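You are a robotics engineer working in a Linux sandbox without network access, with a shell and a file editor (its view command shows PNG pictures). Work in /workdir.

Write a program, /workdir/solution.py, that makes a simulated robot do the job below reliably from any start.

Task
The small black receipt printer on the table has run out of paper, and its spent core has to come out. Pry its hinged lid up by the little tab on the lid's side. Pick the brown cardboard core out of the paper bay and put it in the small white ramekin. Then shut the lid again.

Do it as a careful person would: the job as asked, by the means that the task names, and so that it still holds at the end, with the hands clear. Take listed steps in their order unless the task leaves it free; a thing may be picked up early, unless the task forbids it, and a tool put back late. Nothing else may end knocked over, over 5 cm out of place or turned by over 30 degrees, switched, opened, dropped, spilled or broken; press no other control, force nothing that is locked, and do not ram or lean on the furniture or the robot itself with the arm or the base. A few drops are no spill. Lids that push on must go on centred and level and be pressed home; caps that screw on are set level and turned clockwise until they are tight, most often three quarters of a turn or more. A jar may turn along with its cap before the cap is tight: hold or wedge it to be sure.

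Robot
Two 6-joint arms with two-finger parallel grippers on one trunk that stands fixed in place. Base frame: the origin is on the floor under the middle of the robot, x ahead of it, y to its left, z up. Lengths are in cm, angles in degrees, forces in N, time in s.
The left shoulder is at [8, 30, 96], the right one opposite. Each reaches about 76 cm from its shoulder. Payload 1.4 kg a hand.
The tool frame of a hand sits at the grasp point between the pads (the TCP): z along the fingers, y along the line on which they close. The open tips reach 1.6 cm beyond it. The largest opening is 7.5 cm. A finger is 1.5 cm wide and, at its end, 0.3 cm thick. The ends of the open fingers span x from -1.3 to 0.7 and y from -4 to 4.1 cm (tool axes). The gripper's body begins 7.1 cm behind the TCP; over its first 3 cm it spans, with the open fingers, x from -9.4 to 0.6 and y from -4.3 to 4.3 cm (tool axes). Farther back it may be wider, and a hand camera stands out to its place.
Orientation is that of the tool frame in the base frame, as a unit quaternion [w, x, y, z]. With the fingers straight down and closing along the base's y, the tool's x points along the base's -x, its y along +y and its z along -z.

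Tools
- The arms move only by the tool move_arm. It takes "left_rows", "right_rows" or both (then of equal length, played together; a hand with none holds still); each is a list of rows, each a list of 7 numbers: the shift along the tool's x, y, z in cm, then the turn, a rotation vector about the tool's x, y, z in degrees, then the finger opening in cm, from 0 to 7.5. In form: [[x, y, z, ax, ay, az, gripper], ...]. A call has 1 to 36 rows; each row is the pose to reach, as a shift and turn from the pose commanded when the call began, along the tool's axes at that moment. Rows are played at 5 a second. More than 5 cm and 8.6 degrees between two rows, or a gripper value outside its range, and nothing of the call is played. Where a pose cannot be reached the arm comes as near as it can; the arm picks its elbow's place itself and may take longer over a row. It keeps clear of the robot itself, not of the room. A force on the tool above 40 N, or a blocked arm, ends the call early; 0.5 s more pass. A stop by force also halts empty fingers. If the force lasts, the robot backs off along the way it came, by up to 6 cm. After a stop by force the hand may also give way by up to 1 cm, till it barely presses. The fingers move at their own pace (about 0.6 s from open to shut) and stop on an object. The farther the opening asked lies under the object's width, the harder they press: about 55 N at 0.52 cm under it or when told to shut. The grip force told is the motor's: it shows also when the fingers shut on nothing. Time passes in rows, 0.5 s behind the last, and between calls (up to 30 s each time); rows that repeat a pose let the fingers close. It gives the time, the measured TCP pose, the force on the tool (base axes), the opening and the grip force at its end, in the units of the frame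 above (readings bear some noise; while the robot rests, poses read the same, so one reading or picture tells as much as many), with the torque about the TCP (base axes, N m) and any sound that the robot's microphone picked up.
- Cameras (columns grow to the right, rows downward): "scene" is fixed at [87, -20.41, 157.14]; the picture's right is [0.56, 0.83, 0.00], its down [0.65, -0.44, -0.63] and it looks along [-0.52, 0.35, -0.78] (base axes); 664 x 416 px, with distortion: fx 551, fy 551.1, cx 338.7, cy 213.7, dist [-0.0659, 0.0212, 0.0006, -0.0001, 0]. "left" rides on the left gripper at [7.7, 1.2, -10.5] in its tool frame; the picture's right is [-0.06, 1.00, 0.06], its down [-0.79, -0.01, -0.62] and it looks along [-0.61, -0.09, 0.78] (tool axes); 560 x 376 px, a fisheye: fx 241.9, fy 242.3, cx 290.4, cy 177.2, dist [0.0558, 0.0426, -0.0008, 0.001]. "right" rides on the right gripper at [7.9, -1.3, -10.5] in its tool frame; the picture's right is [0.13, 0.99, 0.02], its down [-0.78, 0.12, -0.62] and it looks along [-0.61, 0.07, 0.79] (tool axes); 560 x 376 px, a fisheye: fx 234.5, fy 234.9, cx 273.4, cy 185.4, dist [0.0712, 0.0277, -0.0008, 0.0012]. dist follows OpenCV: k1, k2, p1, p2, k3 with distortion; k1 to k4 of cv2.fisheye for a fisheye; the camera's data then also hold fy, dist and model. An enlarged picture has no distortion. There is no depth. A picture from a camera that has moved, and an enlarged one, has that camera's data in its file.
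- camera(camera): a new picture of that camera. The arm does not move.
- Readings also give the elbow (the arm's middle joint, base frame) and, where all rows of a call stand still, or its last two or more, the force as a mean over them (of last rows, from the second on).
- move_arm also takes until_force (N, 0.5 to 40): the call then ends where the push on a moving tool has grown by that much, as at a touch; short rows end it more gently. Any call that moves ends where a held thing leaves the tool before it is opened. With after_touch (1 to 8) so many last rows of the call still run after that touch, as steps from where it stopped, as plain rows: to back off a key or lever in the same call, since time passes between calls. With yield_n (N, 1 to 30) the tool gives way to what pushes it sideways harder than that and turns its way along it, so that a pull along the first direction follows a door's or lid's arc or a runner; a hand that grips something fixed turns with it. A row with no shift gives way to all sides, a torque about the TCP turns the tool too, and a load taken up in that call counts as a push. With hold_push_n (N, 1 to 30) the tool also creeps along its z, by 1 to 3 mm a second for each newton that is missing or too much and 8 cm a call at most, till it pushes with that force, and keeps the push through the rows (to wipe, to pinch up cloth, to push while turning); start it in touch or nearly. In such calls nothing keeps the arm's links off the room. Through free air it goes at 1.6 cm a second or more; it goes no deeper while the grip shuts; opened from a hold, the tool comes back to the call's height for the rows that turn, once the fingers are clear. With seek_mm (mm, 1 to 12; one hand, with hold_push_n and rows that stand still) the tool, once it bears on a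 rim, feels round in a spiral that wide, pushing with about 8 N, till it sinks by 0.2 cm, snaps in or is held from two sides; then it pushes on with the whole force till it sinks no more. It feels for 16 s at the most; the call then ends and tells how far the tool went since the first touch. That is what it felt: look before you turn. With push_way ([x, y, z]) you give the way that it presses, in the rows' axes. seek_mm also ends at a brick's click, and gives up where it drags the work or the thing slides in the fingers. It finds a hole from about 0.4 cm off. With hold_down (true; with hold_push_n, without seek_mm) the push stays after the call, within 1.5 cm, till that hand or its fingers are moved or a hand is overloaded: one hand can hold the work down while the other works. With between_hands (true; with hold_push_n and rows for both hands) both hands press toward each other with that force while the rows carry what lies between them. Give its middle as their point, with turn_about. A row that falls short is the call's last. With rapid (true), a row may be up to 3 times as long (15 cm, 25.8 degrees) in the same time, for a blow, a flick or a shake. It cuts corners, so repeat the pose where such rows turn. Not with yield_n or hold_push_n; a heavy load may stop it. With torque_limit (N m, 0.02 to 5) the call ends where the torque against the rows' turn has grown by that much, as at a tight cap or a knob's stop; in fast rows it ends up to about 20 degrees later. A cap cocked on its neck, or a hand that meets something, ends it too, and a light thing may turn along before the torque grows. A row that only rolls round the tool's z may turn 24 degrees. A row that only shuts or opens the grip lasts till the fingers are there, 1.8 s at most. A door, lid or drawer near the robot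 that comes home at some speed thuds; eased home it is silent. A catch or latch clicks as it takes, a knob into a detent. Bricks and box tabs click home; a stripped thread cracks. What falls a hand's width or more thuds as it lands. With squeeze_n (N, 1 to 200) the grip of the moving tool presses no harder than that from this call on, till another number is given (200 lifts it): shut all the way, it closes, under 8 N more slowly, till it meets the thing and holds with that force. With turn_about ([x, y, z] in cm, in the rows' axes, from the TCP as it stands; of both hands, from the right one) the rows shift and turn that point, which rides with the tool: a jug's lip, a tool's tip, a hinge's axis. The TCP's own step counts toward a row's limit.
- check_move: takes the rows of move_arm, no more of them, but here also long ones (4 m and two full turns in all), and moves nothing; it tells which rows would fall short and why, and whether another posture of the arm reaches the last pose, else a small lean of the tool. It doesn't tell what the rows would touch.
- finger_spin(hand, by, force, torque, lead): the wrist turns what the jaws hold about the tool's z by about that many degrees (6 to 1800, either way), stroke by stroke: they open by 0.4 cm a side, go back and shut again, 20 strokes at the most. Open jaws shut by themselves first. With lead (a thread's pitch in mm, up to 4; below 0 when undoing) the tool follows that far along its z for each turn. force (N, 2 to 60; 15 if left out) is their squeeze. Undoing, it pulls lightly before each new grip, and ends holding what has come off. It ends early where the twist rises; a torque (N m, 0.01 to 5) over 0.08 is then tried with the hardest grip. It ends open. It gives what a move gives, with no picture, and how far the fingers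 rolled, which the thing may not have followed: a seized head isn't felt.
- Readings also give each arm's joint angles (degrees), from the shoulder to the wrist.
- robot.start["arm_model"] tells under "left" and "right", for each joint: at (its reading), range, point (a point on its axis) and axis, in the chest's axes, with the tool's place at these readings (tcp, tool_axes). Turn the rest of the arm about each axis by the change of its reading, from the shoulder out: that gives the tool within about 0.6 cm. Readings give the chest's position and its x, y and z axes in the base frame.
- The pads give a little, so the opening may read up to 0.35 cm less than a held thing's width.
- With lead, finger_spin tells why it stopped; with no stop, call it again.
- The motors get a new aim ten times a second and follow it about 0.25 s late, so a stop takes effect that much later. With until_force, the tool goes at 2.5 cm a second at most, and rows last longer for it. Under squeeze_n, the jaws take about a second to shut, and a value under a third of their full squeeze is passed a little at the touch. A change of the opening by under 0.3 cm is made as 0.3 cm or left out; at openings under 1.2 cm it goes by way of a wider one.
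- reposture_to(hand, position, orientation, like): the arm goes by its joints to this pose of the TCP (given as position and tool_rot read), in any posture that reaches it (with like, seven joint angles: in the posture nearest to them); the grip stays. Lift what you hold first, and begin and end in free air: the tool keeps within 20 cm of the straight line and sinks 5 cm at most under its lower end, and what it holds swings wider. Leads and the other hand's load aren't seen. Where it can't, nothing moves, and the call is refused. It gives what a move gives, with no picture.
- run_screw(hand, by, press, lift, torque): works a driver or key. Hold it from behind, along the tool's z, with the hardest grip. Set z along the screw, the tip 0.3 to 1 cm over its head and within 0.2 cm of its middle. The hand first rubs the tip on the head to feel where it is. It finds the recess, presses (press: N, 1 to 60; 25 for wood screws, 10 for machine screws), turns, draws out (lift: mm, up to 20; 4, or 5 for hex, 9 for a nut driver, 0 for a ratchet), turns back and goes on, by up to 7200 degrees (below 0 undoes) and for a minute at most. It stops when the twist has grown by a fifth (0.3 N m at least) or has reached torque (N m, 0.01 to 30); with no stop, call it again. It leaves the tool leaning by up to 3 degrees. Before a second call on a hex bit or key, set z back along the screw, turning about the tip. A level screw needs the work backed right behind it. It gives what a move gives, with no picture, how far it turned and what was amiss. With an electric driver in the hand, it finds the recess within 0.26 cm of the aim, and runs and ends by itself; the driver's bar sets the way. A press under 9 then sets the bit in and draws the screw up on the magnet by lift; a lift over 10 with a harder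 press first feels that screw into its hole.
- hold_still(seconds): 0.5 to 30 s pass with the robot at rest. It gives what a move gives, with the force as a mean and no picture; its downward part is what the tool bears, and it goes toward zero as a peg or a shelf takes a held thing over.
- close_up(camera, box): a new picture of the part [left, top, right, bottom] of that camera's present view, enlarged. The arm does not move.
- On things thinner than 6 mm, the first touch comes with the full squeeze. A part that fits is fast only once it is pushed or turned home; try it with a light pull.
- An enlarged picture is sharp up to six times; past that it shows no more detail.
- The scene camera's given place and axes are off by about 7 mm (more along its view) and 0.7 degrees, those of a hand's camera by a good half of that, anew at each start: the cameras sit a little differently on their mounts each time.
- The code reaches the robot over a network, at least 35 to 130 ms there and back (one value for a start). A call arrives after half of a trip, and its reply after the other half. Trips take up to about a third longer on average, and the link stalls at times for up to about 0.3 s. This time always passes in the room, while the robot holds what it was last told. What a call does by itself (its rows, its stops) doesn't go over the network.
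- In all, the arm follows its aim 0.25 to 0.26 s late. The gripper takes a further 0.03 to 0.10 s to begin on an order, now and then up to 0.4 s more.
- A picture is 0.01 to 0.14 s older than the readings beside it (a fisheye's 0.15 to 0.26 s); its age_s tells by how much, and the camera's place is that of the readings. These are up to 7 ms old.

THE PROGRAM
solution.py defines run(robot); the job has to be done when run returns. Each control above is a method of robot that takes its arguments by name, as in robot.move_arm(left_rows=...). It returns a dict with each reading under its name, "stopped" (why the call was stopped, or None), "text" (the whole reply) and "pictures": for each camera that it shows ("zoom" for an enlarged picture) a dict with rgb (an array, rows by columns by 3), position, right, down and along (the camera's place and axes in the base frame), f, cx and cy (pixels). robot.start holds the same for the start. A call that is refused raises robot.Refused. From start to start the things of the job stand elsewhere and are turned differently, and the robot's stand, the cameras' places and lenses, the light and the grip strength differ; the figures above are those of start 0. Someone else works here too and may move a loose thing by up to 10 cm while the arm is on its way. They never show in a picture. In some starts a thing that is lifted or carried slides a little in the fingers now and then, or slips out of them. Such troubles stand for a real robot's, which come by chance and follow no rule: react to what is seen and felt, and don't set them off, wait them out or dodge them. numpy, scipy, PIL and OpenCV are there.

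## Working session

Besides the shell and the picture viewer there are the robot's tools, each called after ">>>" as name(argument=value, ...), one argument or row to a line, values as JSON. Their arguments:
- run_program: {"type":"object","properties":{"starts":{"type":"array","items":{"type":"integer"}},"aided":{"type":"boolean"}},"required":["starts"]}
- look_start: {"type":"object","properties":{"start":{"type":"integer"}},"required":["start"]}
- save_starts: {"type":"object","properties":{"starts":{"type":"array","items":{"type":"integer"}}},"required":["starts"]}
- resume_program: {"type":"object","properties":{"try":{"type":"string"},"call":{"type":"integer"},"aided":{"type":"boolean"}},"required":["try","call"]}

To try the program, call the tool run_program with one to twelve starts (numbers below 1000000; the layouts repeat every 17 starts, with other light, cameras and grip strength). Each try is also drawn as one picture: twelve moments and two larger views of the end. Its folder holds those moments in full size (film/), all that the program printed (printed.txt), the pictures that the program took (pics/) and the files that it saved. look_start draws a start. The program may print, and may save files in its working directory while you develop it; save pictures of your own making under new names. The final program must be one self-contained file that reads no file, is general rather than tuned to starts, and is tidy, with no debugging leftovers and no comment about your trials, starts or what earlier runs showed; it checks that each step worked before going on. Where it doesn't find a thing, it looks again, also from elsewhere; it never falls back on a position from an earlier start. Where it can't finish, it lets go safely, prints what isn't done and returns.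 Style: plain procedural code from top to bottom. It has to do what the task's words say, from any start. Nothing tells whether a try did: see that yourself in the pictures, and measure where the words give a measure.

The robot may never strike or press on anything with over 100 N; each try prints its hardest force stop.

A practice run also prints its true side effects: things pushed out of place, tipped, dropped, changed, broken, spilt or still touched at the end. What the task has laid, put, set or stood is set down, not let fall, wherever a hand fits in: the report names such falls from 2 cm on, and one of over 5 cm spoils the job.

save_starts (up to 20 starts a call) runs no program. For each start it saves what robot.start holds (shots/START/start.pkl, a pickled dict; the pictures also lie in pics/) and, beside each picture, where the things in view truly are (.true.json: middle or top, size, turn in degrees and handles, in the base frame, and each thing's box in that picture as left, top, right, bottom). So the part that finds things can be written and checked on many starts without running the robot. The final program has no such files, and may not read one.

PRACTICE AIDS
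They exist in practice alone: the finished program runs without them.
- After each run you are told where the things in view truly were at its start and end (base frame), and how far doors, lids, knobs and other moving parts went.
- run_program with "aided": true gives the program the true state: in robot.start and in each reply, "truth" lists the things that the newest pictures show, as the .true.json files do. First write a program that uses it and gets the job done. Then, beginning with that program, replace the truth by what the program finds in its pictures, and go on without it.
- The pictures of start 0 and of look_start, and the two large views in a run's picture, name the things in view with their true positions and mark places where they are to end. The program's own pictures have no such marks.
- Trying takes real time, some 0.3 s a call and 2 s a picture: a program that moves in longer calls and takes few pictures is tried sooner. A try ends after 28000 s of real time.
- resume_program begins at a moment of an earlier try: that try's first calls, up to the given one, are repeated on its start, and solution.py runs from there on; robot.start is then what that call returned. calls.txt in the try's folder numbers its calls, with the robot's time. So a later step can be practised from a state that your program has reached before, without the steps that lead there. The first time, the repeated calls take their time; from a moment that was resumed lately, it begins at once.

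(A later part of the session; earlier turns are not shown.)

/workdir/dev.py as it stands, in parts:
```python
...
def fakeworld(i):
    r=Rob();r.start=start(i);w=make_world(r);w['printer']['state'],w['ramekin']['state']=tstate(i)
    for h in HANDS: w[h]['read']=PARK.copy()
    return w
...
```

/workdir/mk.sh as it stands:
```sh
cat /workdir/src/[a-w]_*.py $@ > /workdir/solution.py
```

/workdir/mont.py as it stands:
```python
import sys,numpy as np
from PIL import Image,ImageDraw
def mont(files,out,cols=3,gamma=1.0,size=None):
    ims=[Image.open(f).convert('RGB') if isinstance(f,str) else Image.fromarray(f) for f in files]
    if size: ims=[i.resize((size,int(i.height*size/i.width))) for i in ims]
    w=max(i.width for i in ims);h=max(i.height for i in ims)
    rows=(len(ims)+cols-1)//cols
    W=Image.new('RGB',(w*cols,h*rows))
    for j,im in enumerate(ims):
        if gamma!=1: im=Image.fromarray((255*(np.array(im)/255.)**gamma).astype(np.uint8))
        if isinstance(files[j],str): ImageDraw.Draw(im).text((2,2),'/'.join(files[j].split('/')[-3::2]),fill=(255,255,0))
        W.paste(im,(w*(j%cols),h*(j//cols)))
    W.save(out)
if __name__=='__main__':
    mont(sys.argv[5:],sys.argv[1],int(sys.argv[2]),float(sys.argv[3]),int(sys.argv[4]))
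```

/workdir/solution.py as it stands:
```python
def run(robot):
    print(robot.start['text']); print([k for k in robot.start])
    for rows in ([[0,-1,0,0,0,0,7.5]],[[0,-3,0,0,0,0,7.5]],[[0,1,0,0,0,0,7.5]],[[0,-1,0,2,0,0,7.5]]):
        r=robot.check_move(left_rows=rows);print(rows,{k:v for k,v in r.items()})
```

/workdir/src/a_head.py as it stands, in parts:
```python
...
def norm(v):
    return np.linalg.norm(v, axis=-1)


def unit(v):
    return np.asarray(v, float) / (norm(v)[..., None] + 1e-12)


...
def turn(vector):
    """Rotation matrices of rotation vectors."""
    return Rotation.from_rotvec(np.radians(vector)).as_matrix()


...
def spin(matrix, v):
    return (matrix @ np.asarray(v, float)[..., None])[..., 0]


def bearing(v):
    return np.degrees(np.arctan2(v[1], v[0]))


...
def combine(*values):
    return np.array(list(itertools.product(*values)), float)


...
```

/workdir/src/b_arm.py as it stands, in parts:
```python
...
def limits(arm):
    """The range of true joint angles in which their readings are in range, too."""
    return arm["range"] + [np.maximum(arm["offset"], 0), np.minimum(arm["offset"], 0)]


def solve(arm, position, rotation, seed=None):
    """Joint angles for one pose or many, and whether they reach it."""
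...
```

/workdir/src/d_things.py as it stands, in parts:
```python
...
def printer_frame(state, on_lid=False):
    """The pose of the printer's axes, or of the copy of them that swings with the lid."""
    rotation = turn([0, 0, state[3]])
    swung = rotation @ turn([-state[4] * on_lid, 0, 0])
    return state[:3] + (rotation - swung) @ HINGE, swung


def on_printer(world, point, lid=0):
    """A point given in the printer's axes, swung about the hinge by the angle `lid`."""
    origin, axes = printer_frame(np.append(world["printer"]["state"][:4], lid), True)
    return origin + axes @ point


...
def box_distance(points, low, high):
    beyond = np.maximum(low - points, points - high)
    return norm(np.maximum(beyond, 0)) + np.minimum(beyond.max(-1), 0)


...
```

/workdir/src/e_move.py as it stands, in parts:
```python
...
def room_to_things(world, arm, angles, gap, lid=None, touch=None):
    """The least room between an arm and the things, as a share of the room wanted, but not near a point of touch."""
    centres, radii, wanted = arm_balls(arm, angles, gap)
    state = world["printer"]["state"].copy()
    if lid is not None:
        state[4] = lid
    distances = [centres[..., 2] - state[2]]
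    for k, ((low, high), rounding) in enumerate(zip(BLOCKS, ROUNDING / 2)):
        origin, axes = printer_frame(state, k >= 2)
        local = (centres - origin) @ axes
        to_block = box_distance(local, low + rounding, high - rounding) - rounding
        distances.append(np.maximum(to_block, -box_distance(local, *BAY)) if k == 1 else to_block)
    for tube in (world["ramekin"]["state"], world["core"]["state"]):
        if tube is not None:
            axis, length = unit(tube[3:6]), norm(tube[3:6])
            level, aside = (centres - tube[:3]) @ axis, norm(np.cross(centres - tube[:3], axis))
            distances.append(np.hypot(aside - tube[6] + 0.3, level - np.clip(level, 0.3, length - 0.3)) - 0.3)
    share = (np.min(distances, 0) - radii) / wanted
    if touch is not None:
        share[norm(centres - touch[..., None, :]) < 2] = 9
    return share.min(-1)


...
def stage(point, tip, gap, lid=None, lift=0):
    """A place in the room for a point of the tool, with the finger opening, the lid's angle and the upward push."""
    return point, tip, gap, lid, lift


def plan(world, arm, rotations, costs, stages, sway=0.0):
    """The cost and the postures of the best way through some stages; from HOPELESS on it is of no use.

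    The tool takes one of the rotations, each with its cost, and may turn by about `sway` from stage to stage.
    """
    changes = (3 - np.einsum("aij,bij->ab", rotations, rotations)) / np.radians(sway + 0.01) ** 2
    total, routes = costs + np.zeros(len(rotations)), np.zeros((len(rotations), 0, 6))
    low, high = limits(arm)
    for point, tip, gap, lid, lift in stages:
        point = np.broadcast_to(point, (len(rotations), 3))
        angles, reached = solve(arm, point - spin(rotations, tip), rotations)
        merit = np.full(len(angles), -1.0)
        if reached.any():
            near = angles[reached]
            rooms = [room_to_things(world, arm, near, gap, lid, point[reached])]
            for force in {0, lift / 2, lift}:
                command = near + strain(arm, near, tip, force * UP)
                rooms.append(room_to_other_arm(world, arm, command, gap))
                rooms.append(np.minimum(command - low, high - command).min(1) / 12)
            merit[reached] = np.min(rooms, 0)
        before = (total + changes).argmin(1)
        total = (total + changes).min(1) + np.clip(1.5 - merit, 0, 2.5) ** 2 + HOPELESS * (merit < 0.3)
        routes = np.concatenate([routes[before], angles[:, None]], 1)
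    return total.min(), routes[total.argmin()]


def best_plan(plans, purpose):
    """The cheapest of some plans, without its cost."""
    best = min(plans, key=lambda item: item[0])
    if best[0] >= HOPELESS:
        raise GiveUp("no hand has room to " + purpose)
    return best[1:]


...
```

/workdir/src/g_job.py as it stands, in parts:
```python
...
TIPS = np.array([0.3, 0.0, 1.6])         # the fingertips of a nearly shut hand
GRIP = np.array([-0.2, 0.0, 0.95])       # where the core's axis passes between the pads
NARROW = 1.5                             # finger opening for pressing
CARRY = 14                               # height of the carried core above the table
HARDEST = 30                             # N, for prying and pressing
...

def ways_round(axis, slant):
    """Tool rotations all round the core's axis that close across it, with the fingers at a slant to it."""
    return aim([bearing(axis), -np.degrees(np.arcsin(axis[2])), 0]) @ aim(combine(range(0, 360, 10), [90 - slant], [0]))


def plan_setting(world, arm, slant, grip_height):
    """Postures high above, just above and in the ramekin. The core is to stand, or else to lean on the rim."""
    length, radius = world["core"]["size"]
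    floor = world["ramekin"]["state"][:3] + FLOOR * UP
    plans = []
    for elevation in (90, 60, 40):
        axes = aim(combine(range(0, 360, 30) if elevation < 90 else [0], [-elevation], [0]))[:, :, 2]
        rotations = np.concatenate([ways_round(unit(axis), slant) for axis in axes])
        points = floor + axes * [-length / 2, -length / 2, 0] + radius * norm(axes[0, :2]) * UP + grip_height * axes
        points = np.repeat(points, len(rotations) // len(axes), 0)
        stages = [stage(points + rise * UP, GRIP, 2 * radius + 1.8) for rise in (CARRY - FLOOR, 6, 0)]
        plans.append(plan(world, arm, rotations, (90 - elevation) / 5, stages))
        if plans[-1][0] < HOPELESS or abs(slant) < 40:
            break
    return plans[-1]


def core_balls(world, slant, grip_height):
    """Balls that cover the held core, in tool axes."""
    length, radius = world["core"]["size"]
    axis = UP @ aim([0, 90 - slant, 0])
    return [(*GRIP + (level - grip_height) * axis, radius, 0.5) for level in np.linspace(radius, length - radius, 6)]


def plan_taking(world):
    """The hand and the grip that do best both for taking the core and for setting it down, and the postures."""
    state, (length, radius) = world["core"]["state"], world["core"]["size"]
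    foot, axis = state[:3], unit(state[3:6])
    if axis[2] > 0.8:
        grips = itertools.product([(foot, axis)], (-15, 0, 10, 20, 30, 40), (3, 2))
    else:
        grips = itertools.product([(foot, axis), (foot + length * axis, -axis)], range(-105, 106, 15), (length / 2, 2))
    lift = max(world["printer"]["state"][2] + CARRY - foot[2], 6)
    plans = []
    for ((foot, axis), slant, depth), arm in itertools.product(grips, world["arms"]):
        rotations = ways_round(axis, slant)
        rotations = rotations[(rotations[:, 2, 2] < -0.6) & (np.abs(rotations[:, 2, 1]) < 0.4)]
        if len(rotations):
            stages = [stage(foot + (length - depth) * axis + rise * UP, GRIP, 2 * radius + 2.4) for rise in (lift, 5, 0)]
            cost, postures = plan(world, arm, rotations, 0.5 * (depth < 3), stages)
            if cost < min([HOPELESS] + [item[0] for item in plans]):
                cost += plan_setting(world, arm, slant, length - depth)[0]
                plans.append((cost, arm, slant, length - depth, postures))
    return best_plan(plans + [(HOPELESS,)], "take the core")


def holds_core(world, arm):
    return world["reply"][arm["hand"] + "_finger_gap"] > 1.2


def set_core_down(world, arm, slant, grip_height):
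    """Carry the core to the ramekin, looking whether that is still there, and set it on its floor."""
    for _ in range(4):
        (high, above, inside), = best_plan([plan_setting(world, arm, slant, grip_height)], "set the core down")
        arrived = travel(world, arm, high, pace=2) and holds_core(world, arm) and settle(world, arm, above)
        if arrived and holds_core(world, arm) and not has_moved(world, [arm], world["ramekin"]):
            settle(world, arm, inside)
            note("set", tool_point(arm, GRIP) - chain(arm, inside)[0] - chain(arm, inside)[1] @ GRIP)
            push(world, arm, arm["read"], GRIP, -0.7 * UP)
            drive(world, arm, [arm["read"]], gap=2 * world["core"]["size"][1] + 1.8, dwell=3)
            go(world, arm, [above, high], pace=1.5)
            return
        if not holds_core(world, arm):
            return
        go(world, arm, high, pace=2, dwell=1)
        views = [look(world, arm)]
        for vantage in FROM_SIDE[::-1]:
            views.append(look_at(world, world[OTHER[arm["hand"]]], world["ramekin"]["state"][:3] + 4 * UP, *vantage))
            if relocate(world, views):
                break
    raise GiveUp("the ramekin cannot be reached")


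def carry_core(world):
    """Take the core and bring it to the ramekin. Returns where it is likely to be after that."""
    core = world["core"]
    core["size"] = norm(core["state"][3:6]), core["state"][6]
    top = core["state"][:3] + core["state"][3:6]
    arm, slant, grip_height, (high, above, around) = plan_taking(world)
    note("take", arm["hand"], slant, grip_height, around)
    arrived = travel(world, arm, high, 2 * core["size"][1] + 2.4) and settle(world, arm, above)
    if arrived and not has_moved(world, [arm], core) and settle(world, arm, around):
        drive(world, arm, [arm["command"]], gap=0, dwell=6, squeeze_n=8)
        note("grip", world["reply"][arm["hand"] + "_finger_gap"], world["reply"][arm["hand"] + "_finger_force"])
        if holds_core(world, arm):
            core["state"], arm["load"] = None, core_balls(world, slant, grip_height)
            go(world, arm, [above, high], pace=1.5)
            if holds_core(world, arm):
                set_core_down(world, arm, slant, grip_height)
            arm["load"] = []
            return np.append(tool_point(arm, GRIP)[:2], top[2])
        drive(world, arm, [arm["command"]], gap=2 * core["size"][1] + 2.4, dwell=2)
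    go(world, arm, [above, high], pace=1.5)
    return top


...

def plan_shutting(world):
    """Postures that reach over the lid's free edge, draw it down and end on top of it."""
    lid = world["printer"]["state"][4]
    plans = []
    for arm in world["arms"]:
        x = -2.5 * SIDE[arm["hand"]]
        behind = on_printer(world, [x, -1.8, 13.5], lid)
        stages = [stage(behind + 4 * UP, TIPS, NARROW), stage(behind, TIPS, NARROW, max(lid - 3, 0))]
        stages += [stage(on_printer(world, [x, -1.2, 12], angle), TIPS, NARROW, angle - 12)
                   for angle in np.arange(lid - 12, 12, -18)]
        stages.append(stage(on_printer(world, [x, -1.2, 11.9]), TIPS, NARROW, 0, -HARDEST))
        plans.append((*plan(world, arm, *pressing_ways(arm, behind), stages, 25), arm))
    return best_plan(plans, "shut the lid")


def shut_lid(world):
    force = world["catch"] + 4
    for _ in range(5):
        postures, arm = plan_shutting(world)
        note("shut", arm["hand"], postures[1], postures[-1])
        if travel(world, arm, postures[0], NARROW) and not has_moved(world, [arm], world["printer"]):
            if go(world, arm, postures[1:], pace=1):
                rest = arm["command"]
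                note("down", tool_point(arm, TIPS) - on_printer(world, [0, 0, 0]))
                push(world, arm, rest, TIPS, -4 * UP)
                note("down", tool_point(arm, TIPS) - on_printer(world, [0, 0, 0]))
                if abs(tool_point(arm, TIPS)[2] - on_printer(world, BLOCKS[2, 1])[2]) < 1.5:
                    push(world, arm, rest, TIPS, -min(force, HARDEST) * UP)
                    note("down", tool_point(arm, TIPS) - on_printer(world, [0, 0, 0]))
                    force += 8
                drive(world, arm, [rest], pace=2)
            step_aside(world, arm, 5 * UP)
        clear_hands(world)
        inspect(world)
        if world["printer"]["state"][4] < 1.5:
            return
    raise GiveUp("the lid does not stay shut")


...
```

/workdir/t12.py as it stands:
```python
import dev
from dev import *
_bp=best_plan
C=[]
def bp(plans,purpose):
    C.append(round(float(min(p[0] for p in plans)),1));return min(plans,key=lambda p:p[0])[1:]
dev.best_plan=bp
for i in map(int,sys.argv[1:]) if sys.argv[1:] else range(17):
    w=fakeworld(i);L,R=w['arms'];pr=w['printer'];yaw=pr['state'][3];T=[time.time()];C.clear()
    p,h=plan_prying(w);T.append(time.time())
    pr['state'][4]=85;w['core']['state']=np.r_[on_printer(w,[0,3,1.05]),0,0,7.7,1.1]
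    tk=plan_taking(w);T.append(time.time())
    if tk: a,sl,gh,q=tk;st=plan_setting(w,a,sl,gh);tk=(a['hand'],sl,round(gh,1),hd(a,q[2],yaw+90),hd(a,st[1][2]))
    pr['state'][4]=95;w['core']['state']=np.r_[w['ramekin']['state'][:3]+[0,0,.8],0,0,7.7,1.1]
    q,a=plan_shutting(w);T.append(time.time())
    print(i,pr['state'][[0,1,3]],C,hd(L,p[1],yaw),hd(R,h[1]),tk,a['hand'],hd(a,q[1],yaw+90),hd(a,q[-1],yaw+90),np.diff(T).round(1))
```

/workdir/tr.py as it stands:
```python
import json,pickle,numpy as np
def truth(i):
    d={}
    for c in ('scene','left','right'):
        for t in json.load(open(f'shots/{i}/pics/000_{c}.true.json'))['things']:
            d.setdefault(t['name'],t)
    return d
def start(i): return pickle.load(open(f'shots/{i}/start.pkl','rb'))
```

```bash
cd /workdir && cat > t14.py <<'E'
from dev import *
for i in map(int,sys.argv[2:]):
    w=fakeworld(i);pr=w['printer'];yaw=pr['state'][3];pr['state'][4]=90
    P=on_printer(w,[0,3,1.05+7.5-float(sys.argv[1])]);print(i,P,yaw)
    H=np.arange(-100,101,10)
    print('        ',' '.join('%4d'%h for h in H))
    for a in w['arms']:
        for d in (35,40,45,50,55,60,65,70):
            r=aim(combine(H+yaw+90,[d],[0]));q,ok=solve(a,P-spin(r,GRIP),r)
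            m=room_to_things(w,a,q,4.4);lo,hi=limits(a);j=np.minimum(q-lo,hi-q).min(1)
            print(a['hand'][0],d,'   ',' '.join('   .' if not o else '   j' if jj<3.6 else '%4.1f'%x for x,o,jj in zip(m,ok,j)))
E
export OMP_NUM_THREADS=1 OPENBLAS_NUM_THREADS=1; python3 t14.py 2 11 5 7 4
```

```text
11 [64.06  1.17 82.05] -49.0
         -100  -90  -80  -70  -60  -50  -40  -30  -20  -10    0   10   20   30   40   50   60   70   80   90  100
l 35     -1.4 -1.3 -1.4 -1.9 -2.2 -2.3 -2.8 -3.0 -2.8    .    .    .    .    .    .    .    .    .    .    .    .
l 40     -0.5 -0.5 -0.5 -1.2 -1.4 -1.7 -2.1 -2.2    .    .    .    .    .    .    .    .    .    .    .    .    .
l 45      0.2  0.3  0.2 -0.5 -0.7 -0.7 -1.0    .    .    .    .    .    .    .    .    .    .    .    .    .    .
l 50        .    .  1.0  0.2 -0.1 -0.1    .    .    .    .    .    .    .    .    .    .    .    .    .    .    .
l 55        .    .    .    .    .    .    .    .    .    .    .    .    .    .    .    .    .    .    .    .    .
l 60        .    .    .    .    .    .    .    .    .    .    .    .    .    .    .    .    .    .    .    .    .
l 65        .    .    .    .    .    .    .    .    .    .    .    .    .    .    .    .    .    .    .    .    .
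l 70        .    .    .    .    .    .    .    .    .    .    .    .    .    .    .    .    .    .    .    .    .
r 35        .    .    .    .    . -2.3 -2.8 -3.0 -2.8 -2.2 -1.4 -2.2 -2.8 -3.0    .    .    .    .    .    .    .
r 40        .    .    .    .    . -1.7 -2.1 -2.2 -2.0 -1.3 -0.5 -1.3 -2.0    .    .    .    .    .    .    .    .
r 45        .    .    .    .    .    .    j -1.0 -0.8 -0.2  0.1 -0.2    .    .    .    .    .    .    .    .    .
r 50        .    .    .    .    .    .    .    .    .    .    .    .    .    .    .    .    .    .    .    .    .
r 55        .    .    .    .    .    .    .    .    .    .    .    .    .    .    .    .    .    .    .    .    .
r 60        .    .    .    .    .    .    .    .    .    .    .    .    .    .    .    .    .    .    .    .    .
r 65        .    .    .    .    .    .    .    .    .    .    .    .    .    .    .    .    .    .    .    .    .
r 70        .    .    .    .    .    .    .    .    .    .    .    .    .    .    .    .    .    .    .    .    .
5 [62.49 -1.09 81.35] -86.0
         -100  -90  -80  -70  -60  -50  -40  -30  -20  -10    0   10   20   30   40   50   60   70   80   90  100
l 35        .    . -1.4 -1.9 -2.2 -2.3 -2.8 -3.0 -2.8 -2.2 -1.4 -2.2    .    .    .    .    .    .    .    .    .
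l 40        .    .    . -1.2 -1.4 -1.7 -2.1 -2.2 -2.0 -1.3 -0.5 -1.3    .    .    .    .    .    .    .    .    .
l 45        .    .    .    j -0.7 -0.7 -1.0 -1.0 -0.8 -0.2  0.1    .    .    .    .    .    .    .    .    .    .
l 50        .    .    .    .    . -0.1 -0.1 -0.1  0.0  0.4    .    .    .    .    .    .    .    .    .    .    .
l 55        .    .    .    .    .    .    .    .    .    .    .    .    .    .    .    .    .    .    .    .    .
l 60        .    .    .    .    .    .    .    .    .    .    .    .    .    .    .    .    .    .    .    .    .
l 65        .    .    .    .    .    .    .    .    .    .    .    .    .    .    .    .    .    .    .    .    .
l 70        .    .    .    .    .    .    .    .    .    .    .    .    .    .    .    .    .    .    .    .    .
r 35        .    .    .    .    .    .    .    j -2.8 -2.2 -1.4 -2.2 -2.8 -3.0 -2.8 -2.3 -2.2 -1.9    .    .    .
r 40        .    .    .    .    .    .    .    . -2.0 -1.3 -0.5 -1.3 -2.0 -2.2 -2.1 -1.7 -1.4 -1.2    .    .    .
r 45        .    .    .    .    .    .    .    .    j -0.2  0.1 -0.2 -0.8 -1.0 -1.0 -0.7 -0.7    .    .    .    .
r 50        .    .    .    .    .    .    .    .    .    j  0.6  0.4  0.0 -0.1 -0.1 -0.1    .    .    .    .    .
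r 55        .    .    .    .    .    .    .    .    .    .    .    .    j    j    .    .    .    .    .    .    .
r 60        .    .    .    .    .    .    .    .    .    .    .    .    .    .    .    .    .    .    .    .    .
r 65        .    .    .    .    .    .    .    .    .    .    .    .    .    .    .    .    .    .    .    .    .
r 70        .    .    .    .    .    .    .    .    .    .    .    .    .    .    .    .    .    .    .    .    .
7 [58.7  -8.43 80.95] -130.0
         -100  -90  -80  -70  -60  -50  -40  -30  -20  -10    0   10   20   30   40   50   60   70   80   90  100
l 35        .    .    .    .    .    . -2.8 -3.0 -2.8 -2.2 -1.4 -2.2 -2.8 -3.0 -2.8 -2.3    .    .    .    .    .
l 40        .    .    .    .    .    .    . -2.2 -2.0 -1.3 -0.5 -1.3 -2.0 -2.2 -2.1    .    .    .    .    .    .
l 45        .    .    .    .    .    .    .    . -0.8 -0.2  0.1 -0.2 -0.8 -1.0    .    .    .    .    .    .    .
l 50        .    .    .    .    .    .    .    .    .  0.4  0.6  0.4    j    .    .    .    .    .    .    .    .
l 55        .    .    .    .    .    .    .    .    .    .    .    .    .    .    .    .    .    .    .    .    .
l 60        .    .    .    .    .    .    .    .    .    .    .    .    .    .    .    .    .    .    .    .    .
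l 65        .    .    .    .    .    .    .    .    .    .    .    .    .    .    .    .    .    .    .    .    .
l 70        .    .    .    .    .    .    .    .    .    .    .    .    .    .    .    .    .    .    .    .    .
r 35        .    .    .    .    .    .    .    .    .    . -1.4 -2.2 -2.8 -3.0 -2.8 -2.3 -2.2 -1.9 -1.4 -1.3 -1.4
r 40        .    .    .    .    .    .    .    .    .    . -0.5 -1.3 -2.0 -2.2 -2.1 -1.7 -1.4 -1.2 -0.5 -0.5 -0.5
r 45        .    .    .    .    .    .    .    .    .    .  0.1 -0.2 -0.8 -1.0 -1.0 -0.7 -0.7 -0.5  0.2  0.3  0.1
r 50        .    .    .    .    .    .    .    .    .    .  0.6  0.4  0.0 -0.1 -0.1 -0.1 -0.1  0.2  1.0  0.8  0.3
r 55        .    .    .    .    .    .    .    .    .    .  1.1  1.0  0.5  0.5  0.5  0.5  0.5  0.5  1.1  0.9  0.4
r 60        .    .    .    .    .    .    .    .    .    .    .  1.1  0.5  0.3  0.0  0.1  0.4  0.7  0.9  0.9  0.5
r 65        .    .    .    .    .    .    .    .    .    .    .    . -0.8 -1.2 -1.3 -1.0 -0.4  0.4  0.8  0.8  0.5
r 70        .    .    .    .    .    .    .    .    .    .    .    .    .    .    .    j    j    j    .    .    .
4 [ 63.3  -12.4   80.65] -88.0
         -100  -90  -80  -70  -60  -50  -40  -30  -20  -10    0   10   20   30   40   50   60   70   80   90  100
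l 35        .    .    .    .    .    .    j    .    .    .    .    .    .    .    .    .    .    .    .    .    .
l 40        .    .    .    .    .    .    .    .    .    .    .    .    .    .    .    .    .    .    .    .    .
l 45        .    .    .    .    .    .    .    .    .    .    .    .    .    .    .    .    .    .    .    .    .
l 50        .    .    .    .    .    .    .    .    .    .    .    .    .    .    .    .    .    .    .    .    .
l 55        .    .    .    .    .    .    .    .    .    .    .    .    .    .    .    .    .    .    .    .    .
l 60        .    .    .    .    .    .    .    .    .    .    .    .    .    .    .    .    .    .    .    .    .
l 65        .    .    .    .    .    .    .    .    .    .    .    .    .    .    .    .    .    .    .    .    .
l 70        .    .    .    .    .    .    .    .    .    .    .    .    .    .    .    .    .    .    .    .    .
r 35        .    .    .    .    .    . -2.8 -3.0 -2.8 -2.2 -1.4 -2.2 -2.8 -3.0 -2.8 -2.3 -2.2 -1.9    .    .    .
r 40        .    .    .    .    .    . -2.1 -2.2 -2.0 -1.3 -0.5 -1.3 -2.0 -2.2 -2.1 -1.7 -1.4 -1.2    .    .    .
r 45        .    .    .    .    .    . -1.0 -1.0 -0.8 -0.2  0.1 -0.2 -0.8 -1.0 -1.0 -0.7 -0.7 -0.5    .    .    .
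r 50        .    .    .    .    .    .    . -0.1  0.0  0.4  0.6  0.4  0.0 -0.1 -0.1 -0.1 -0.1    .    .    .    .
r 55        .    .    .    .    .    .    .  0.5  0.7  1.0  1.1  1.0  0.7  0.5  0.5  0.5  0.5    .    .    .    .
r 60        .    .    .    .    .    .    .    .    .  1.4  1.5  1.2  0.7  0.3  0.0    .    .    .    .    .    .
r 65        .    .    .    .    .    .    .    .    .    .    .    .    .    .    .    .    .    .    .    .    .
r 70        .    .    .    .    .    .    .    .    .    .    .    .    .    .    .    .    .    .    .    .    .
```

```bash
cd /workdir && python3 - <<'E'
def sub(f,a,b,n=1):
    s=open(f).read();assert a in s,(f,a);open(f,'w').write(s.replace(a,b))
sub('src/e_move.py','''        to_block = box_distance(local, low + rounding, high - rounding) - rounding
        distances.append(np.maximum(to_block, -box_distance(local, *BAY)) if k == 1 else to_block)
''','''        to_block = box_distance(local, low + rounding, high - rounding) - rounding
        to_wall = -box_distance(local, *BAY) if k == 1 else 0
        distances.append(np.where(to_wall > 0, np.hypot(np.maximum(to_block, 0), to_wall), to_block))
''')
E
export OMP_NUM_THREADS=1 OPENBLAS_NUM_THREADS=1; python3 t14.py 1.8 11 5 | grep -v '^[lr] .. *\(\. *\)*$'
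cat > t15.py <<'E'
from dev import *
# reach for the shutting hook
for i in map(int,sys.argv[1:]):
    w=fakeworld(i);pr=w['printer'];yaw=pr['state'][3];pr['state'][4]=95
    for a in w['arms']:
      for x,y,z in ((4,-1.8,13.5),(4,-2,13),(4,-2.1,12.6),(5.5,0,13),(5.5,4,13)):
        P=on_printer(w,[-x*SIDE[a['hand']],y,z],95)
        W_=combine(np.arange(-60,61,7.5)+bearing(P-a['points'][0]),range(-10,60,5),range(-90,91,30));r=aim(W_)
        q,ok=solve(a,P-spin(r,TIPS),r);lo,hi=limits(a);j=np.minimum(q-lo,hi-q).min(1)
        m=room_to_things(w,a,q,0.2);m[~ok|(j<3.6)]=-9;k=m.argmax()
        print(i,a['hand'],(x,y,z),P,'%.2f'%m[k],W_[k]-[yaw+90,0,0],'max dip',W_[m>-9,1].max(initial=-99))
E
python3 t15.py 4 5
```

```text
11 [64.06  1.17 82.25] -49.0
         -100  -90  -80  -70  -60  -50  -40  -30  -20  -10    0   10   20   30   40   50   60   70   80   90  100
l 35     -1.0 -0.6 -1.0 -1.6 -1.8 -2.3 -2.8 -3.0 -2.8    .    .    .    .    .    .    .    .    .    .    .    .
l 40     -0.1  0.5 -0.1 -0.6 -0.9 -1.5 -1.9 -2.0    .    .    .    .    .    .    .    .    .    .    .    .    .
l 45      0.3  1.2  1.0  0.4  0.1 -0.5 -0.8    .    .    .    .    .    .    .    .    .    .    .    .    .    .
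l 50        .    .  1.2  1.2  0.8    j    .    .    .    .    .    .    .    .    .    .    .    .    .    .    .
r 35        .    .    .    .    . -2.3 -2.8 -3.0 -2.8 -2.2 -1.2 -2.2 -2.8 -3.0    .    .    .    .    .    .    .
r 40        .    .    .    .    .    j -1.9 -2.0 -1.8 -1.2 -0.2 -1.2 -1.8    .    .    .    .    .    .    .    .
r 45        .    .    .    .    .    .    j -0.8 -0.5  0.0  0.3  0.0    .    .    .    .    .    .    .    .    .
5 [62.49 -1.09 81.55] -86.0
         -100  -90  -80  -70  -60  -50  -40  -30  -20  -10    0   10   20   30   40   50   60   70   80   90  100
l 35        .    . -1.0 -1.6 -1.8 -2.3 -2.8 -3.0 -2.8 -2.2 -1.2 -2.2    .    .    .    .    .    .    .    .    .
l 40        .    .    . -0.6 -0.9 -1.5 -1.9 -2.0 -1.8 -1.2 -0.2 -1.2    .    .    .    .    .    .    .    .    .
l 45        .    .    .    j  0.1 -0.5 -0.8 -0.8 -0.5  0.0  0.3    .    .    .    .    .    .    .    .    .    .
l 50        .    .    .    .    .  0.4  0.3  0.2  0.3  0.6    .    .    .    .    .    .    .    .    .    .    .
r 35        .    .    .    .    .    .    .    j -2.8 -2.2 -1.2 -2.2 -2.8 -3.0 -2.8 -2.3 -1.8 -1.6    .    .    .
r 40        .    .    .    .    .    .    .    . -1.8 -1.2 -0.2 -1.2 -1.8 -2.0 -1.9 -1.5 -0.9 -0.6    .    .    .
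r 45        .    .    .    .    .    .    .    .    j  0.0  0.3  0.0 -0.5 -0.8 -0.8 -0.5  0.1    .    .    .    .
r 50        .    .    .    .    .    .    .    .    .    j  0.7  0.6  0.3  0.2  0.3  0.4    .    .    .    .    .
r 55        .    .    .    .    .    .    .    .    .    .    .    .    j    j    .    .    .    .    .    .    .
4 left (4, -1.8, 13.5) [73.55 -8.03 95.02] -1.28 [-53.88   0.    30.  ] max dip 15.0
4 left (4, -2, 13) [73.07 -8.05 95.27] -1.26 [-61.57  -5.    30.  ] max dip 20.0
4 left (4, -2.1, 12.6) [72.68 -8.07 95.4 ] -1.31 [-61.72  10.    60.  ] max dip 20.0
4 left (5.5, 0, 13) [72.84 -6.56 93.28] -0.58 [-30.68   5.   -90.  ] max dip 25.0
4 left (5.5, 4, 13) [72.49 -6.57 89.29] 0.30 [-45.81   5.   -90.  ] max dip 25.0
4 right (4, -1.8, 13.5) [ 73.83 -16.03  95.02] -0.41 [62.14 -5.    0.  ] max dip 40.0
4 right (4, -2, 13) [ 73.35 -16.05  95.27] -0.47 [ 47.21  35.   -60.  ] max dip 45.0
4 right (4, -2.1, 12.6) [ 72.96 -16.06  95.4 ] -0.56 [ 32.26  40.   -60.  ] max dip 45.0
4 right (5.5, 0, 13) [ 73.23 -17.55  93.28] 0.45 [53.49 -5.   60.  ] max dip 45.0
4 right (5.5, 4, 13) [ 72.88 -17.56  89.29] 0.43 [53.53  0.   60.  ] max dip 50.0
5 left (4, -1.8, 13.5) [72.58  3.62 95.72] -0.17 [-78.12  -5.    30.  ] max dip 35.0
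5 left (4, -2, 13) [72.11  3.59 95.97] -0.42 [-78.28   5.    30.  ] max dip 35.0
5 left (4, -2.1, 12.6) [71.72  3.56 96.1 ] -0.70 [-78.42   5.    30.  ] max dip 35.0
5 left (5.5, 0, 13) [71.83  5.08 93.98] 0.09 [-69.75   0.     0.  ] max dip 40.0
5 left (5.5, 4, 13) [71.48  5.05 89.99] 0.96 [-62.37   5.   -90.  ] max dip 45.0
5 right (4, -1.8, 13.5) [73.14 -4.36 95.72] -0.43 [61.9 -5.   0. ] max dip 35.0
5 right (4, -2, 13) [72.66 -4.39 95.97] -0.78 [ 47.01  30.   -60.  ] max dip 35.0
5 right (4, -2.1, 12.6) [72.27 -4.42 96.1 ] -0.84 [32.1 25.   0. ] max dip 35.0
5 right (5.5, 0, 13) [72.59 -5.9  93.98] 0.45 [53.39 -5.   60.  ] max dip 40.0
5 right (5.5, 4, 13) [72.25 -5.92 89.99] 0.45 [53.47 -5.   60.  ] max dip 45.0
```

```bash
cd /workdir && python3 - <<'E'
def sub(f,a,b,n=1):
    s=open(f).read();assert a in s,(f,a);open(f,'w').write(s.replace(a,b))
f='src/g_job.py'
s=open(f).read()
a=s.index('def plan_shutting');b=s.index('def shut_lid')
s=s[:a]+'''def plan_shutting(world):
    """Postures that hook the fingers over the lid's free edge, draw it down and end on top of it, and their arm."""
    lid = world["printer"]["state"][4]
    ways = combine(range(-30, 31, 15), range(25, 71, 5), (-25, 0, 25))
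    costs = (((ways - [0, 60, 0]) / [90, 25, 40]) ** 2).sum(1)
    plans = []
    for arm in world["arms"]:
        spot = [-2.5 * SIDE[arm["hand"]], -0.8, 11.9]
        arc = [on_printer(world, spot, angle) for angle in np.linspace(lid + 8, 0, 2 + int(lid / 18))]
        stages = [stage(arc[0] + 4 * UP, TIPS, NARROW)] + [stage(point, TIPS, NARROW, 0) for point in arc[:-1]]
        stages.append(stage(arc[-1], TIPS, NARROW, 0, -HARDEST))
        plans.append((*plan(world, arm, aim(ways + [bearing(arc[0] - arm["points"][0]), 0, 0]), costs, stages, 25), arm))
    return best_plan(plans, "shut the lid")


'''+s[b:]
a=s.index('def ways_round');b=s.index('def plan_setting')
s=s[:a]+'''def ways_round(axis, slant, skew=0):
    """Tool rotations all round the core's axis, with the fingers at a slant to it and closing across it, or askew."""
    rounds = turn(combine([0], [0], range(0, 360, 8))) @ turn([skew, 0, 0]) @ aim([0, 90 - slant, 0])
    return aim([bearing(axis), -np.degrees(np.arcsin(axis[2])), 0]) @ rounds


'''+s[b:]
a=s.index('def plan_taking');b=s.index('def holds_core')
s=s[:a]+'''def plan_taking(world):
    """The hand and the grip that do best both for taking the core and for setting it down, and the postures."""
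    state, (length, radius) = world["core"]["state"], world["core"]["size"]
    ends, slants, depths = [(state[:3], unit(state[3:6]))], (35, 40, 45, 28, 20, 10, 0), (2.8, 1.8)
    if state[5] < 0.8 * length:
        ends.append((state[:3] + state[3:6], -unit(state[3:6])))
        slants, depths = range(-105, 106, 15), (length / 2, 1.8)
    rises = max(world["printer"]["state"][2] + CARRY - state[2], 6), 5, 0
    plans = [(HOPELESS,)]
    for skew, depth, slant, (foot, axis), arm in itertools.product((0, -20, 20), depths, slants, ends, world["arms"]):
        rotations, cost = ways_round(axis, slant, skew), abs(skew) / 10 + 0.5 * (depth < 2)
        rotations = rotations[(rotations[:, 2, 2] < -0.6) & (np.abs(rotations[:, 2, 1]) < 0.4)]
        if len(rotations) and cost < plans[-1][0]:
            stages = [stage(foot + (length - depth) * axis + rise * UP, GRIP, 2 * radius + 2.2) for rise in rises]
            cost, postures = plan(world, arm, rotations, cost, stages)
            if cost < plans[-1][0]:
                cost += plan_setting(world, arm, slant, length - depth)[0]
            if cost < plans[-1][0]:
                plans.append((cost, arm, slant, length - depth, postures))
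    return best_plan(plans, "take the core")


'''+s[b:]
open(f,'w').write(s)
E
export OMP_NUM_THREADS=1 OPENBLAS_NUM_THREADS=1; python3 t12.py 0 1 2 3 4 5 6 7 8 > v/a.txt & python3 t12.py 9 10 11 12 13 14 15 16 >v/b.txt; wait; cat v/a.txt v/b.txt
```

```text
0 [ 61.1  -1.8 -50. ] [0.9, 1.3, 100.0, 0.7] (35, 25, -90) (74, 45, 45) () left (-74, 30, 0) (-74, 30, 0) [1.6 7.7 1. ]
1 [ 54.1 -12.  -93. ] [0.4, 0.6, 7.0, 0.3] (35, 15, -90) (27, 45, 45) ('right', 40, 5.9, (3, 50, 0), (-5, 28, 26)) right (17, 40, 0) (17, 40, 0) [1.9 8.1 1.4]
2 [ 58.  -15.7 -93. ] [0.3, 0.7, 1.0, 0.6] (40, 15, -90) (36, 45, 45) ('right', 40, 5.9, (3, 50, 0), (40, 50, 0)) right (13, 35, 0) (13, 35, 0) [1.8 2.5 1. ]
3 [  56.6  -11.9 -132. ] [0.2, 0.8, 7.2, 0.2] (55, 0, -90) (12, 45, 45) ('right', 40, 5.9, (10, 50, 0), (-5, 28, 26)) right (49, 45, 0) (49, 45, 0) [1.7 8.2 1.5]
4 [ 60.3 -12.5 -88. ] [0.3, 0.6, 1.0, 1.0] (40, 15, -90) (38, 45, 45) ('right', 40, 5.9, (-2, 50, 0), (16, 50, 0)) right (11, 25, 0) (11, 25, 0) [1.4 2.3 1.1]
5 [ 59.5  -1.3 -86. ] [0.4, 0.6, 100.0, 107.1] (35, 15, -90) (34, 45, 45) () left (-27, 25, 0) (-27, 25, 0) [1.6 6.1 0.9]
6 [ 57.2 -12.9 -94. ] [0.3, 0.7, 1.0, 0.5] (40, 15, -90) (39, 45, 45) ('right', 40, 5.9, (4, 50, 0), (8, 50, 0)) right (16, 35, 0) (16, 35, 0) [1.7 2.3 1. ]
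7 [  56.4   -6.5 -130. ] [0.2, 1.0, 8.3, 0.2] (55, 0, -90) (17, 45, 45) ('right', 40, 5.9, (32, 50, 0), (6, 24, 19)) right (53, 45, 0) (53, 45, 0) [1.5 8.  1.3]
8 [ 56.1  -4.8 -96. ] [0.2, 0.6, 7.1, 0.7] (35, 10, -90) (33, 45, 45) ('right', 40, 5.9, (6, 50, 0), (-5, 28, 26)) right (25, 30, 0) (25, 30, 0) [1.5 7.6 1.5]
9 [ 57.7 -11.8 -94. ] [0.3, 0.7, 7.0, 0.5] (40, 15, -90) (25, 45, 45) ('right', 40, 5.9, (4, 50, 0), (25, 28, 26)) right (17, 35, 0) (17, 35, 0) [1.8 8.  1.4]
10 [ 57.4  -5.3 -95. ] [0.2, 0.6, 7.1, 0.7] (35, 10, -90) (32, 45, 45) ('right', 40, 5.9, (5, 50, 0), (25, 28, 26)) right (23, 30, 0) (23, 30, 0) [1.7 8.1 1.5]
11 [ 61.8  -0.8 -49. ] [0.9, 1.3, 100.0, 0.7] (35, 25, -90) (74, 45, 45) () left (-59, 30, 0) (-59, 30, 0) [1.4 6.  0.8]
12 [ 56.8 -11.7 -95. ] [0.3, 0.7, 1.6, 0.5] (40, 15, -90) (26, 45, 45) ('right', 45, 5.9, (-3, 45, 0), (24, 45, 0)) right (18, 35, 0) (18, 35, 0) [1.4 2.9 1.1]
13 [ 55.8  -8.3 -96. ] [0.3, 0.6, 0.7, 0.5] (40, 15, -90) (30, 45, 45) ('right', 35, 5.9, (6, 55, 0), (40, 55, 0)) right (22, 35, 0) (22, 35, 0) [1.8 2.6 1. ]
14 [ 57.   -5.8 -89. ] [0.4, 0.6, 1.1, 0.7] (35, 15, -90) (31, 45, 45) ('right', 40, 5.9, (-1, 50, 0), (40, 50, 0)) right (18, 30, 0) (18, 30, 0) [1.7 2.3 1.1]
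15 [ 54.4 -14.8 -96. ] [0.3, 0.7, 7.0, 0.3] (40, 15, -90) (39, 45, 45) ('right', 40, 5.9, (-2, 50, 0), (-5, 28, 26)) right (17, 40, 0) (17, 40, 0) [1.8 8.9 1.6]
16 [ 54.4  -9.2 -89. ] [0.5, 0.7, 0.5, 0.5] (40, 20, -90) (44, 45, 45) ('right', 35, 5.9, (-1, 55, 0), (16, 55, 0)) right (16, 40, 0) (16, 40, 0) [2.  2.5 1.2]
```

```bash
cd /workdir && cat > t16.py <<'E'
from dev import *
for i in map(int,sys.argv[1:]):
    w=fakeworld(i);pr=w['printer'];yaw=pr['state'][3];pr['state'][4]=90
    P=w['ramekin']['state'][:3]+[0,0,6.7];o,ax=printer_frame(pr['state']);print(i,P,yaw,(P-o)@ax)
    H=np.arange(-70,101,10)
    print('        ',' '.join('%4d'%h for h in H))
    for a in w['arms'][1:]:
        for d in (35,40,45,50,55,60,65,70):
            r=aim(combine(H,[d],[0]));q,ok=solve(a,P-spin(r,GRIP),r)
            m=room_to_things(w,a,q,4.4);lo,hi=limits(a);j=np.minimum(q-lo,hi-q).min(1)
            if ok.any(): print(a['hand'][0],d,'   ',' '.join('   .' if not o else '   j' if jj<3.6 else '%4.1f'%x for x,o,jj in zip(m,ok,j)))
E
export OMP_NUM_THREADS=1 OPENBLAS_NUM_THREADS=1; python3 t16.py 1 3 7 8 9 15;  python3 t14.py 1.8 3 7 8 9 | grep -v '^l .. *\(\. *\)*$' | grep -v ^r
```

```text
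1 [63.1  1.8 81. ] -93.0 [-14.25   8.27   6.7 ]
          -70  -60  -50  -40  -30  -20  -10    0   10   20   30   40   50   60   70   80   90  100
r 35        .    .    .    .    .    .  3.8  2.9  1.9 -0.3 -2.3 -1.3 -0.1 -0.1 -1.1    .    .    .
r 40        .    .    .    .    .    .  3.6  3.0  1.9 -0.3 -2.3 -1.3 -0.0 -0.1    j    .    .    .
r 45        .    .    .    .    .    .    .  2.5  2.0 -0.2 -2.2 -1.5  0.1 -0.0    .    .    .    .
r 50        .    .    .    .    .    .    .    .    . -0.1 -2.1 -0.9    .    .    .    .    .    .
3 [60.3  8.8 80.8] -132.0 [-17.86 -11.1    6.7 ]
          -70  -60  -50  -40  -30  -20  -10    0   10   20   30   40   50   60   70   80   90  100
r 35        .    .    .    .    .    .    .  3.8  3.6  2.7  2.1  1.2 -1.2 -3.5 -2.5    .    .    .
r 40        .    .    .    .    .    .    .    .  3.8  3.0  2.6  1.2 -1.2 -3.5    .    .    .    .
r 45        .    .    .    .    .    .    .    .    .  3.4  3.1  1.2 -1.2    .    .    .    .    .
7 [64.4 10.1 81.1] -130.0 [-17.86  -4.54   6.7 ]
          -70  -60  -50  -40  -30  -20  -10    0   10   20   30   40   50   60   70   80   90  100
r 35        .    .    .    .    .    .    .    .    .    . -1.0 -3.4    .    .    .    .    .    .
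8 [59.1 10.6 81.9] -96.0 [-15.63   1.37   6.7 ]
          -70  -60  -50  -40  -30  -20  -10    0   10   20   30   40   50   60   70   80   90  100
r 35        .    .    .    .    .    .    .  3.4  2.4  1.6  0.4 -1.3 -2.9 -2.4 -0.8    .    .    .
r 40        .    .    .    .    .    .    .    .  2.6  1.9  0.4 -1.4 -2.9 -2.4    j    .    .    .
r 45        .    .    .    .    .    .    .    .    .    j  0.4 -1.1 -3.0    .    .    .    .    .
9 [65.1  9.5 80.7] -94.0 [-21.76   5.9    6.7 ]
          -70  -60  -50  -40  -30  -20  -10    0   10   20   30   40   50   60   70   80   90  100
r 35        .    .    .    .    .    .    .    .    .    .  3.3  1.5    .    .    .    .    .    .
15 [62.5 -1.  81.2] -96.0 [-14.57   6.61   6.7 ]
          -70  -60  -50  -40  -30  -20  -10    0   10   20   30   40   50   60   70   80   90  100
r 35        .    .    .    .    .  3.7  3.7  2.8  1.1 -1.2 -3.2 -2.1 -0.8  0.3 -0.6 -1.0    .    .
r 40        .    .    .    .    .  3.7  3.7  3.1  1.1 -1.2 -3.1 -2.1 -0.8  0.4 -0.3    .    .    .
r 45        .    .    .    .    .    .  3.8  3.4  1.1 -1.1 -3.1 -2.0 -0.7  0.6    j    .    .    .
r 50        .    .    .    .    .    .    .  3.0  1.1 -1.0 -2.4 -1.9 -0.5    j    .    .    .    .
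r 55        .    .    .    .    .    .    .    .    .    j    j    .    .    .    .    .    .    .
3 [ 58.83 -13.91  80.85] -132.0
         -100  -90  -80  -70  -60  -50  -40  -30  -20  -10    0   10   20   30   40   50   60   70   80   90  100
l 35        .    .    .    .    .    .    .    . -2.8 -2.2 -1.2 -2.2 -2.8 -3.0    .    .    .    .    .    .    .
l 40        .    .    .    .    .    .    .    .    . -1.2 -0.2 -1.2 -1.8    .    .    .    .    .    .    .    .
7 [58.7  -8.43 81.15] -130.0
         -100  -90  -80  -70  -60  -50  -40  -30  -20  -10    0   10   20   30   40   50   60   70   80   90  100
l 35        .    .    .    .    .    . -2.8 -3.0 -2.8 -2.2 -1.2 -2.2 -2.8 -3.0 -2.8 -2.3    .    .    .    .    .
l 40        .    .    .    .    .    .    . -2.0 -1.8 -1.2 -0.2 -1.2 -1.8 -2.0 -1.9    .    .    .    .    .    .
l 45        .    .    .    .    .    .    .    . -0.5  0.0  0.3  0.0 -0.5 -0.8    .    .    .    .    .    .    .
l 50        .    .    .    .    .    .    .    .    .    j  0.7  0.6    j    .    .    .    .    .    .    .    .
8 [59.08 -5.11 81.95] -96.0
         -100  -90  -80  -70  -60  -50  -40  -30  -20  -10    0   10   20   30   40   50   60   70   80   90  100
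l 35        .    .    j -1.6 -1.8 -2.3 -2.8 -3.0 -2.8 -2.2 -1.2 -2.2 -2.8    .    .    .    .    .    .    .    .
l 40        .    .    . -0.6 -0.9 -1.5 -1.9 -2.0 -1.8 -1.2 -0.2 -1.2 -1.8    .    .    .    .    .    .    .    .
l 45        .    .    .    .  0.1 -0.5 -0.8 -0.8 -0.5  0.0  0.3  0.0    .    .    .    .    .    .    .    .    .
l 50        .    .    .    .    .  0.4  0.3  0.2  0.3  0.6  0.7    .    .    .    .    .    .    .    .    .    .
9 [ 60.69 -12.01  80.75] -94.0
         -100  -90  -80  -70  -60  -50  -40  -30  -20  -10    0   10   20   30   40   50   60   70   80   90  100
l 35        .    .    .    . -1.8 -2.3 -2.8 -3.0 -2.8 -2.2    .    .    .    .    .    .    .    .    .    .    .
l 40        .    .    .    .    .    j -1.9 -2.0 -1.8    .    .    .    .    .    .    .    .    .    .    .    .
```

```bash
cd /workdir && python3 - <<'E'
f='src/g_job.py'
s=open(f).read()
a=s.index('def plan_setting');b=s.index('def core_balls')
s=s[:a]+'''def descent(world, arm, points, high):
    """Stages that bring the grip down to a point. Higher up the arm reaches less far, so they curve toward it."""
    back = unit((arm["points"][0] - points) * [1, 1, 0])
    return [stage(points + rise * UP + rise ** 2 / 40 * back, GRIP, AROUND) for rise in (high, 5, 0)]


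def plan_setting(world, arm, slant, grip_height):
    """Postures high above, just above and in the ramekin. The core is to stand, or else to lean on the rim."""
    length, radius = world["core"]["size"]
    floor = world["ramekin"]["state"][:3] + FLOOR * UP
    best = HOPELESS, None
    for elevation, cost in ((90, 0), (81, 1), (70, 4), (55, 5), (40, 6)):
        if cost < best[0]:
            axes = aim(combine(range(0, 360, 45) if elevation < 90 else [0], [-elevation], [0]))[:, :, 2]
            rotations = np.concatenate([ways_round(unit(axis), slant) for axis in axes])
            feet = floor - length / 2 * axes * [1, 1, 0] + radius * norm(axes[0, :2]) * UP
            points = np.repeat(feet + grip_height * axes, len(rotations) // len(axes), 0)
            stages = descent(world, arm, points, CARRY - FLOOR)
            best = min(best, plan(world, arm, rotations, cost, stages), key=lambda item: item[0])
    return best


'''+s[b:]
s=s.replace('rises = max(world["printer"]["state"][2] + CARRY - state[2], 6), 5, 0','high = max(world["printer"]["state"][2] + CARRY - state[2], 6)')
s=s.replace('''stages = [stage(foot + (length - depth) * axis + rise * UP, GRIP, 2 * radius + 2.2) for rise in rises]
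            cost, postures = plan(world, arm, rotations, cost, stages)''','''cost, postures = plan(world, arm, rotations, cost, descent(arm, foot + (length - depth) * axis, high))''')
s=s.replace('descent(world, arm,','descent(arm,')
s=s.replace('2 * world["core"]["size"][1] + 1.8','AROUND').replace('2 * core["size"][1] + 2.4','AROUND')
s=s.replace('CARRY = 14 ','AROUND = 4.4                             # finger opening round the core\nCARRY = 14 ')
s=s.replace('state, (length, radius) = world["core"]["state"], world["core"]["size"]','state, length = world["core"]["state"], world["core"]["size"][0]')
s=s.replace('''stages = [stage(arc[0] + 4 * UP, TIPS, NARROW)] +''','''stages = [stage(arc[0] + 3.5 * UP, TIPS, NARROW)] +''').replace('range(25, 71, 5), (-25, 0, 25)','range(15, 71, 5), (-25, 0, 25)')
open(f,'w').write(s)
f='src/e_move.py'
s=open(f).read()
s=s.replace('''        angles, reached = solve(arm, point - spin(rotations, tip), rotations)
        merit = np.full(len(angles), -1.0)
''','''        angles, merit = np.zeros((len(point), 6)), np.full(len(point), -1.0)
        reached = (total + changes).min(1) < HOPELESS
        if reached.any():
            angles[reached], reached[reached] = solve(arm, (point - spin(rotations, tip))[reached], rotations[reached])
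''')
open(f,'w').write(s)
E
export OMP_NUM_THREADS=1 OPENBLAS_NUM_THREADS=1; python3 t12.py 0 1 2 3 4 5 6 7 8 > v/a.txt & python3 t12.py 9 10 11 12 13 14 15 16 >v/b.txt; wait; cat v/a.txt v/b.txt
```

```text
0 [ 61.1  -1.8 -50. ] [0.9, 1.3, 1.0, 0.7] (35, 25, -90) (74, 45, 45) ('left', 45, 5.9, (-72, 45, 0), (16, 45, 0)) left (-74, 30, 0) (-74, 30, 0) [0.6 1.  1.2]
1 [ 54.1 -12.  -93. ] [0.4, 0.6, 1.3, 0.3] (35, 15, -90) (27, 45, 45) ('right', 45, 5.9, (67, 45, 0), (8, 45, 0)) right (17, 40, 0) (17, 40, 0) [0.9 2.8 1.2]
2 [ 58.  -15.7 -93. ] [0.3, 0.7, 0.5, 0.5] (40, 15, -90) (36, 45, 45) ('right', 35, 5.9, (-5, 55, 0), (16, 55, 0)) right (13, 35, 0) (13, 35, 0) [0.7 1.1 0.7]
3 [  56.6  -11.9 -132. ] [0.2, 0.8, 1.2, 0.1] (55, 0, -90) (12, 45, 45) ('right', 45, 5.9, (74, 45, 0), (32, 45, 0)) right (49, 50, 0) (49, 50, 0) [0.8 2.1 0.8]
4 [ 60.3 -12.5 -88. ] [0.3, 0.6, 0.5, 1.0] (40, 15, -90) (38, 45, 45) ('right', 35, 5.9, (-2, 55, 0), (16, 55, 0)) right (11, 30, 0) (11, 30, 0) [0.8 1.2 0.8]
5 [ 59.5  -1.3 -86. ] [0.4, 0.6, 1.7, 1.3] (35, 15, -90) (34, 45, 45) ('left', 45, 5.9, (-4, 45, 0), (16, 45, 0)) right (18, 20, 0) (18, 25, 0) [0.7 1.7 1.2]
6 [ 57.2 -12.9 -94. ] [0.3, 0.7, 0.5, 0.5] (40, 15, -90) (39, 45, 45) ('right', 35, 5.9, (4, 55, 0), (0, 55, 0)) right (16, 35, 0) (16, 35, 0) [0.7 1.1 0.7]
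7 [  56.4   -6.5 -130. ] [0.2, 1.0, 1.6, 0.2] (55, 0, -90) (17, 45, 45) ('left', 45, 5.9, (0, 45, 0), (16, 45, 0)) right (53, 45, 0) (53, 45, 0) [0.7 3.5 0.7]
8 [ 56.1  -4.8 -96. ] [0.2, 0.6, 1.3, 0.7] (35, 10, -90) (33, 45, 45) ('left', 40, 5.9, (-10, 50, 0), (16, 50, 0)) right (25, 35, 0) (25, 35, 0) [1.  2.4 1.2]
9 [ 57.7 -11.8 -94. ] [0.3, 0.7, 4.5, 0.5] (40, 15, -90) (25, 45, 45) ('right', 45, 5.9, (68, 45, 0), (35, 36, 2)) right (17, 35, 0) (17, 35, 0) [0.8 6.1 0.8]
10 [ 57.4  -5.3 -95. ] [0.2, 0.6, 1.7, 0.7] (35, 10, -90) (32, 45, 45) ('left', 45, 5.9, (-3, 45, 0), (16, 45, 0)) right (23, 30, 0) (23, 30, 0) [0.9 3.1 1.7]
11 [ 61.8  -0.8 -49. ] [0.9, 1.3, 1.0, 0.7] (35, 25, -90) (74, 45, 45) ('left', 45, 5.9, (-73, 45, 0), (16, 45, 0)) left (-59, 30, 0) (-59, 30, 0) [0.5 1.1 0.7]
12 [ 56.8 -11.7 -95. ] [0.3, 0.7, 0.8, 0.5] (40, 15, -90) (26, 45, 45) ('right', 35, 4.9, (-3, 55, 0), (32, 55, 0)) right (18, 35, 0) (18, 35, 0) [0.7 1.6 0.9]
13 [ 55.8  -8.3 -96. ] [0.3, 0.6, 0.5, 0.5] (40, 15, -90) (30, 45, 45) ('right', 35, 5.9, (-2, 55, 0), (16, 55, 0)) right (22, 35, 0) (22, 35, 0) [0.7 1.1 1.2]
14 [ 57.   -5.8 -89. ] [0.4, 0.6, 0.5, 0.7] (35, 15, -90) (31, 45, 45) ('right', 35, 5.9, (-1, 55, 0), (24, 55, 0)) right (18, 30, 0) (18, 30, 0) [0.8 1.1 1.4]
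15 [ 54.4 -14.8 -96. ] [0.3, 0.7, 1.0, 0.3] (40, 15, -90) (39, 45, 45) ('right', 40, 5.9, (-2, 50, 0), (8, 50, 0)) right (17, 40, 0) (17, 40, 0) [0.8 1.7 0.7]
16 [ 54.4  -9.2 -89. ] [0.5, 0.7, 0.4, 0.4] (40, 20, -90) (44, 45, 45) ('right', 28, 4.9, (-1, 62, 0), (16, 62, 0)) right (16, 40, 0) (16, 40, 0) [0.7 0.7 1.2]
```

```bash
cd /workdir && sh mk.sh src/x_dev.py && python3 -m pyflakes solution.py 2>&1 | head; wc -l solution.py
```

```text
python3.13: No module named pyflakes
1197 solution.py
```

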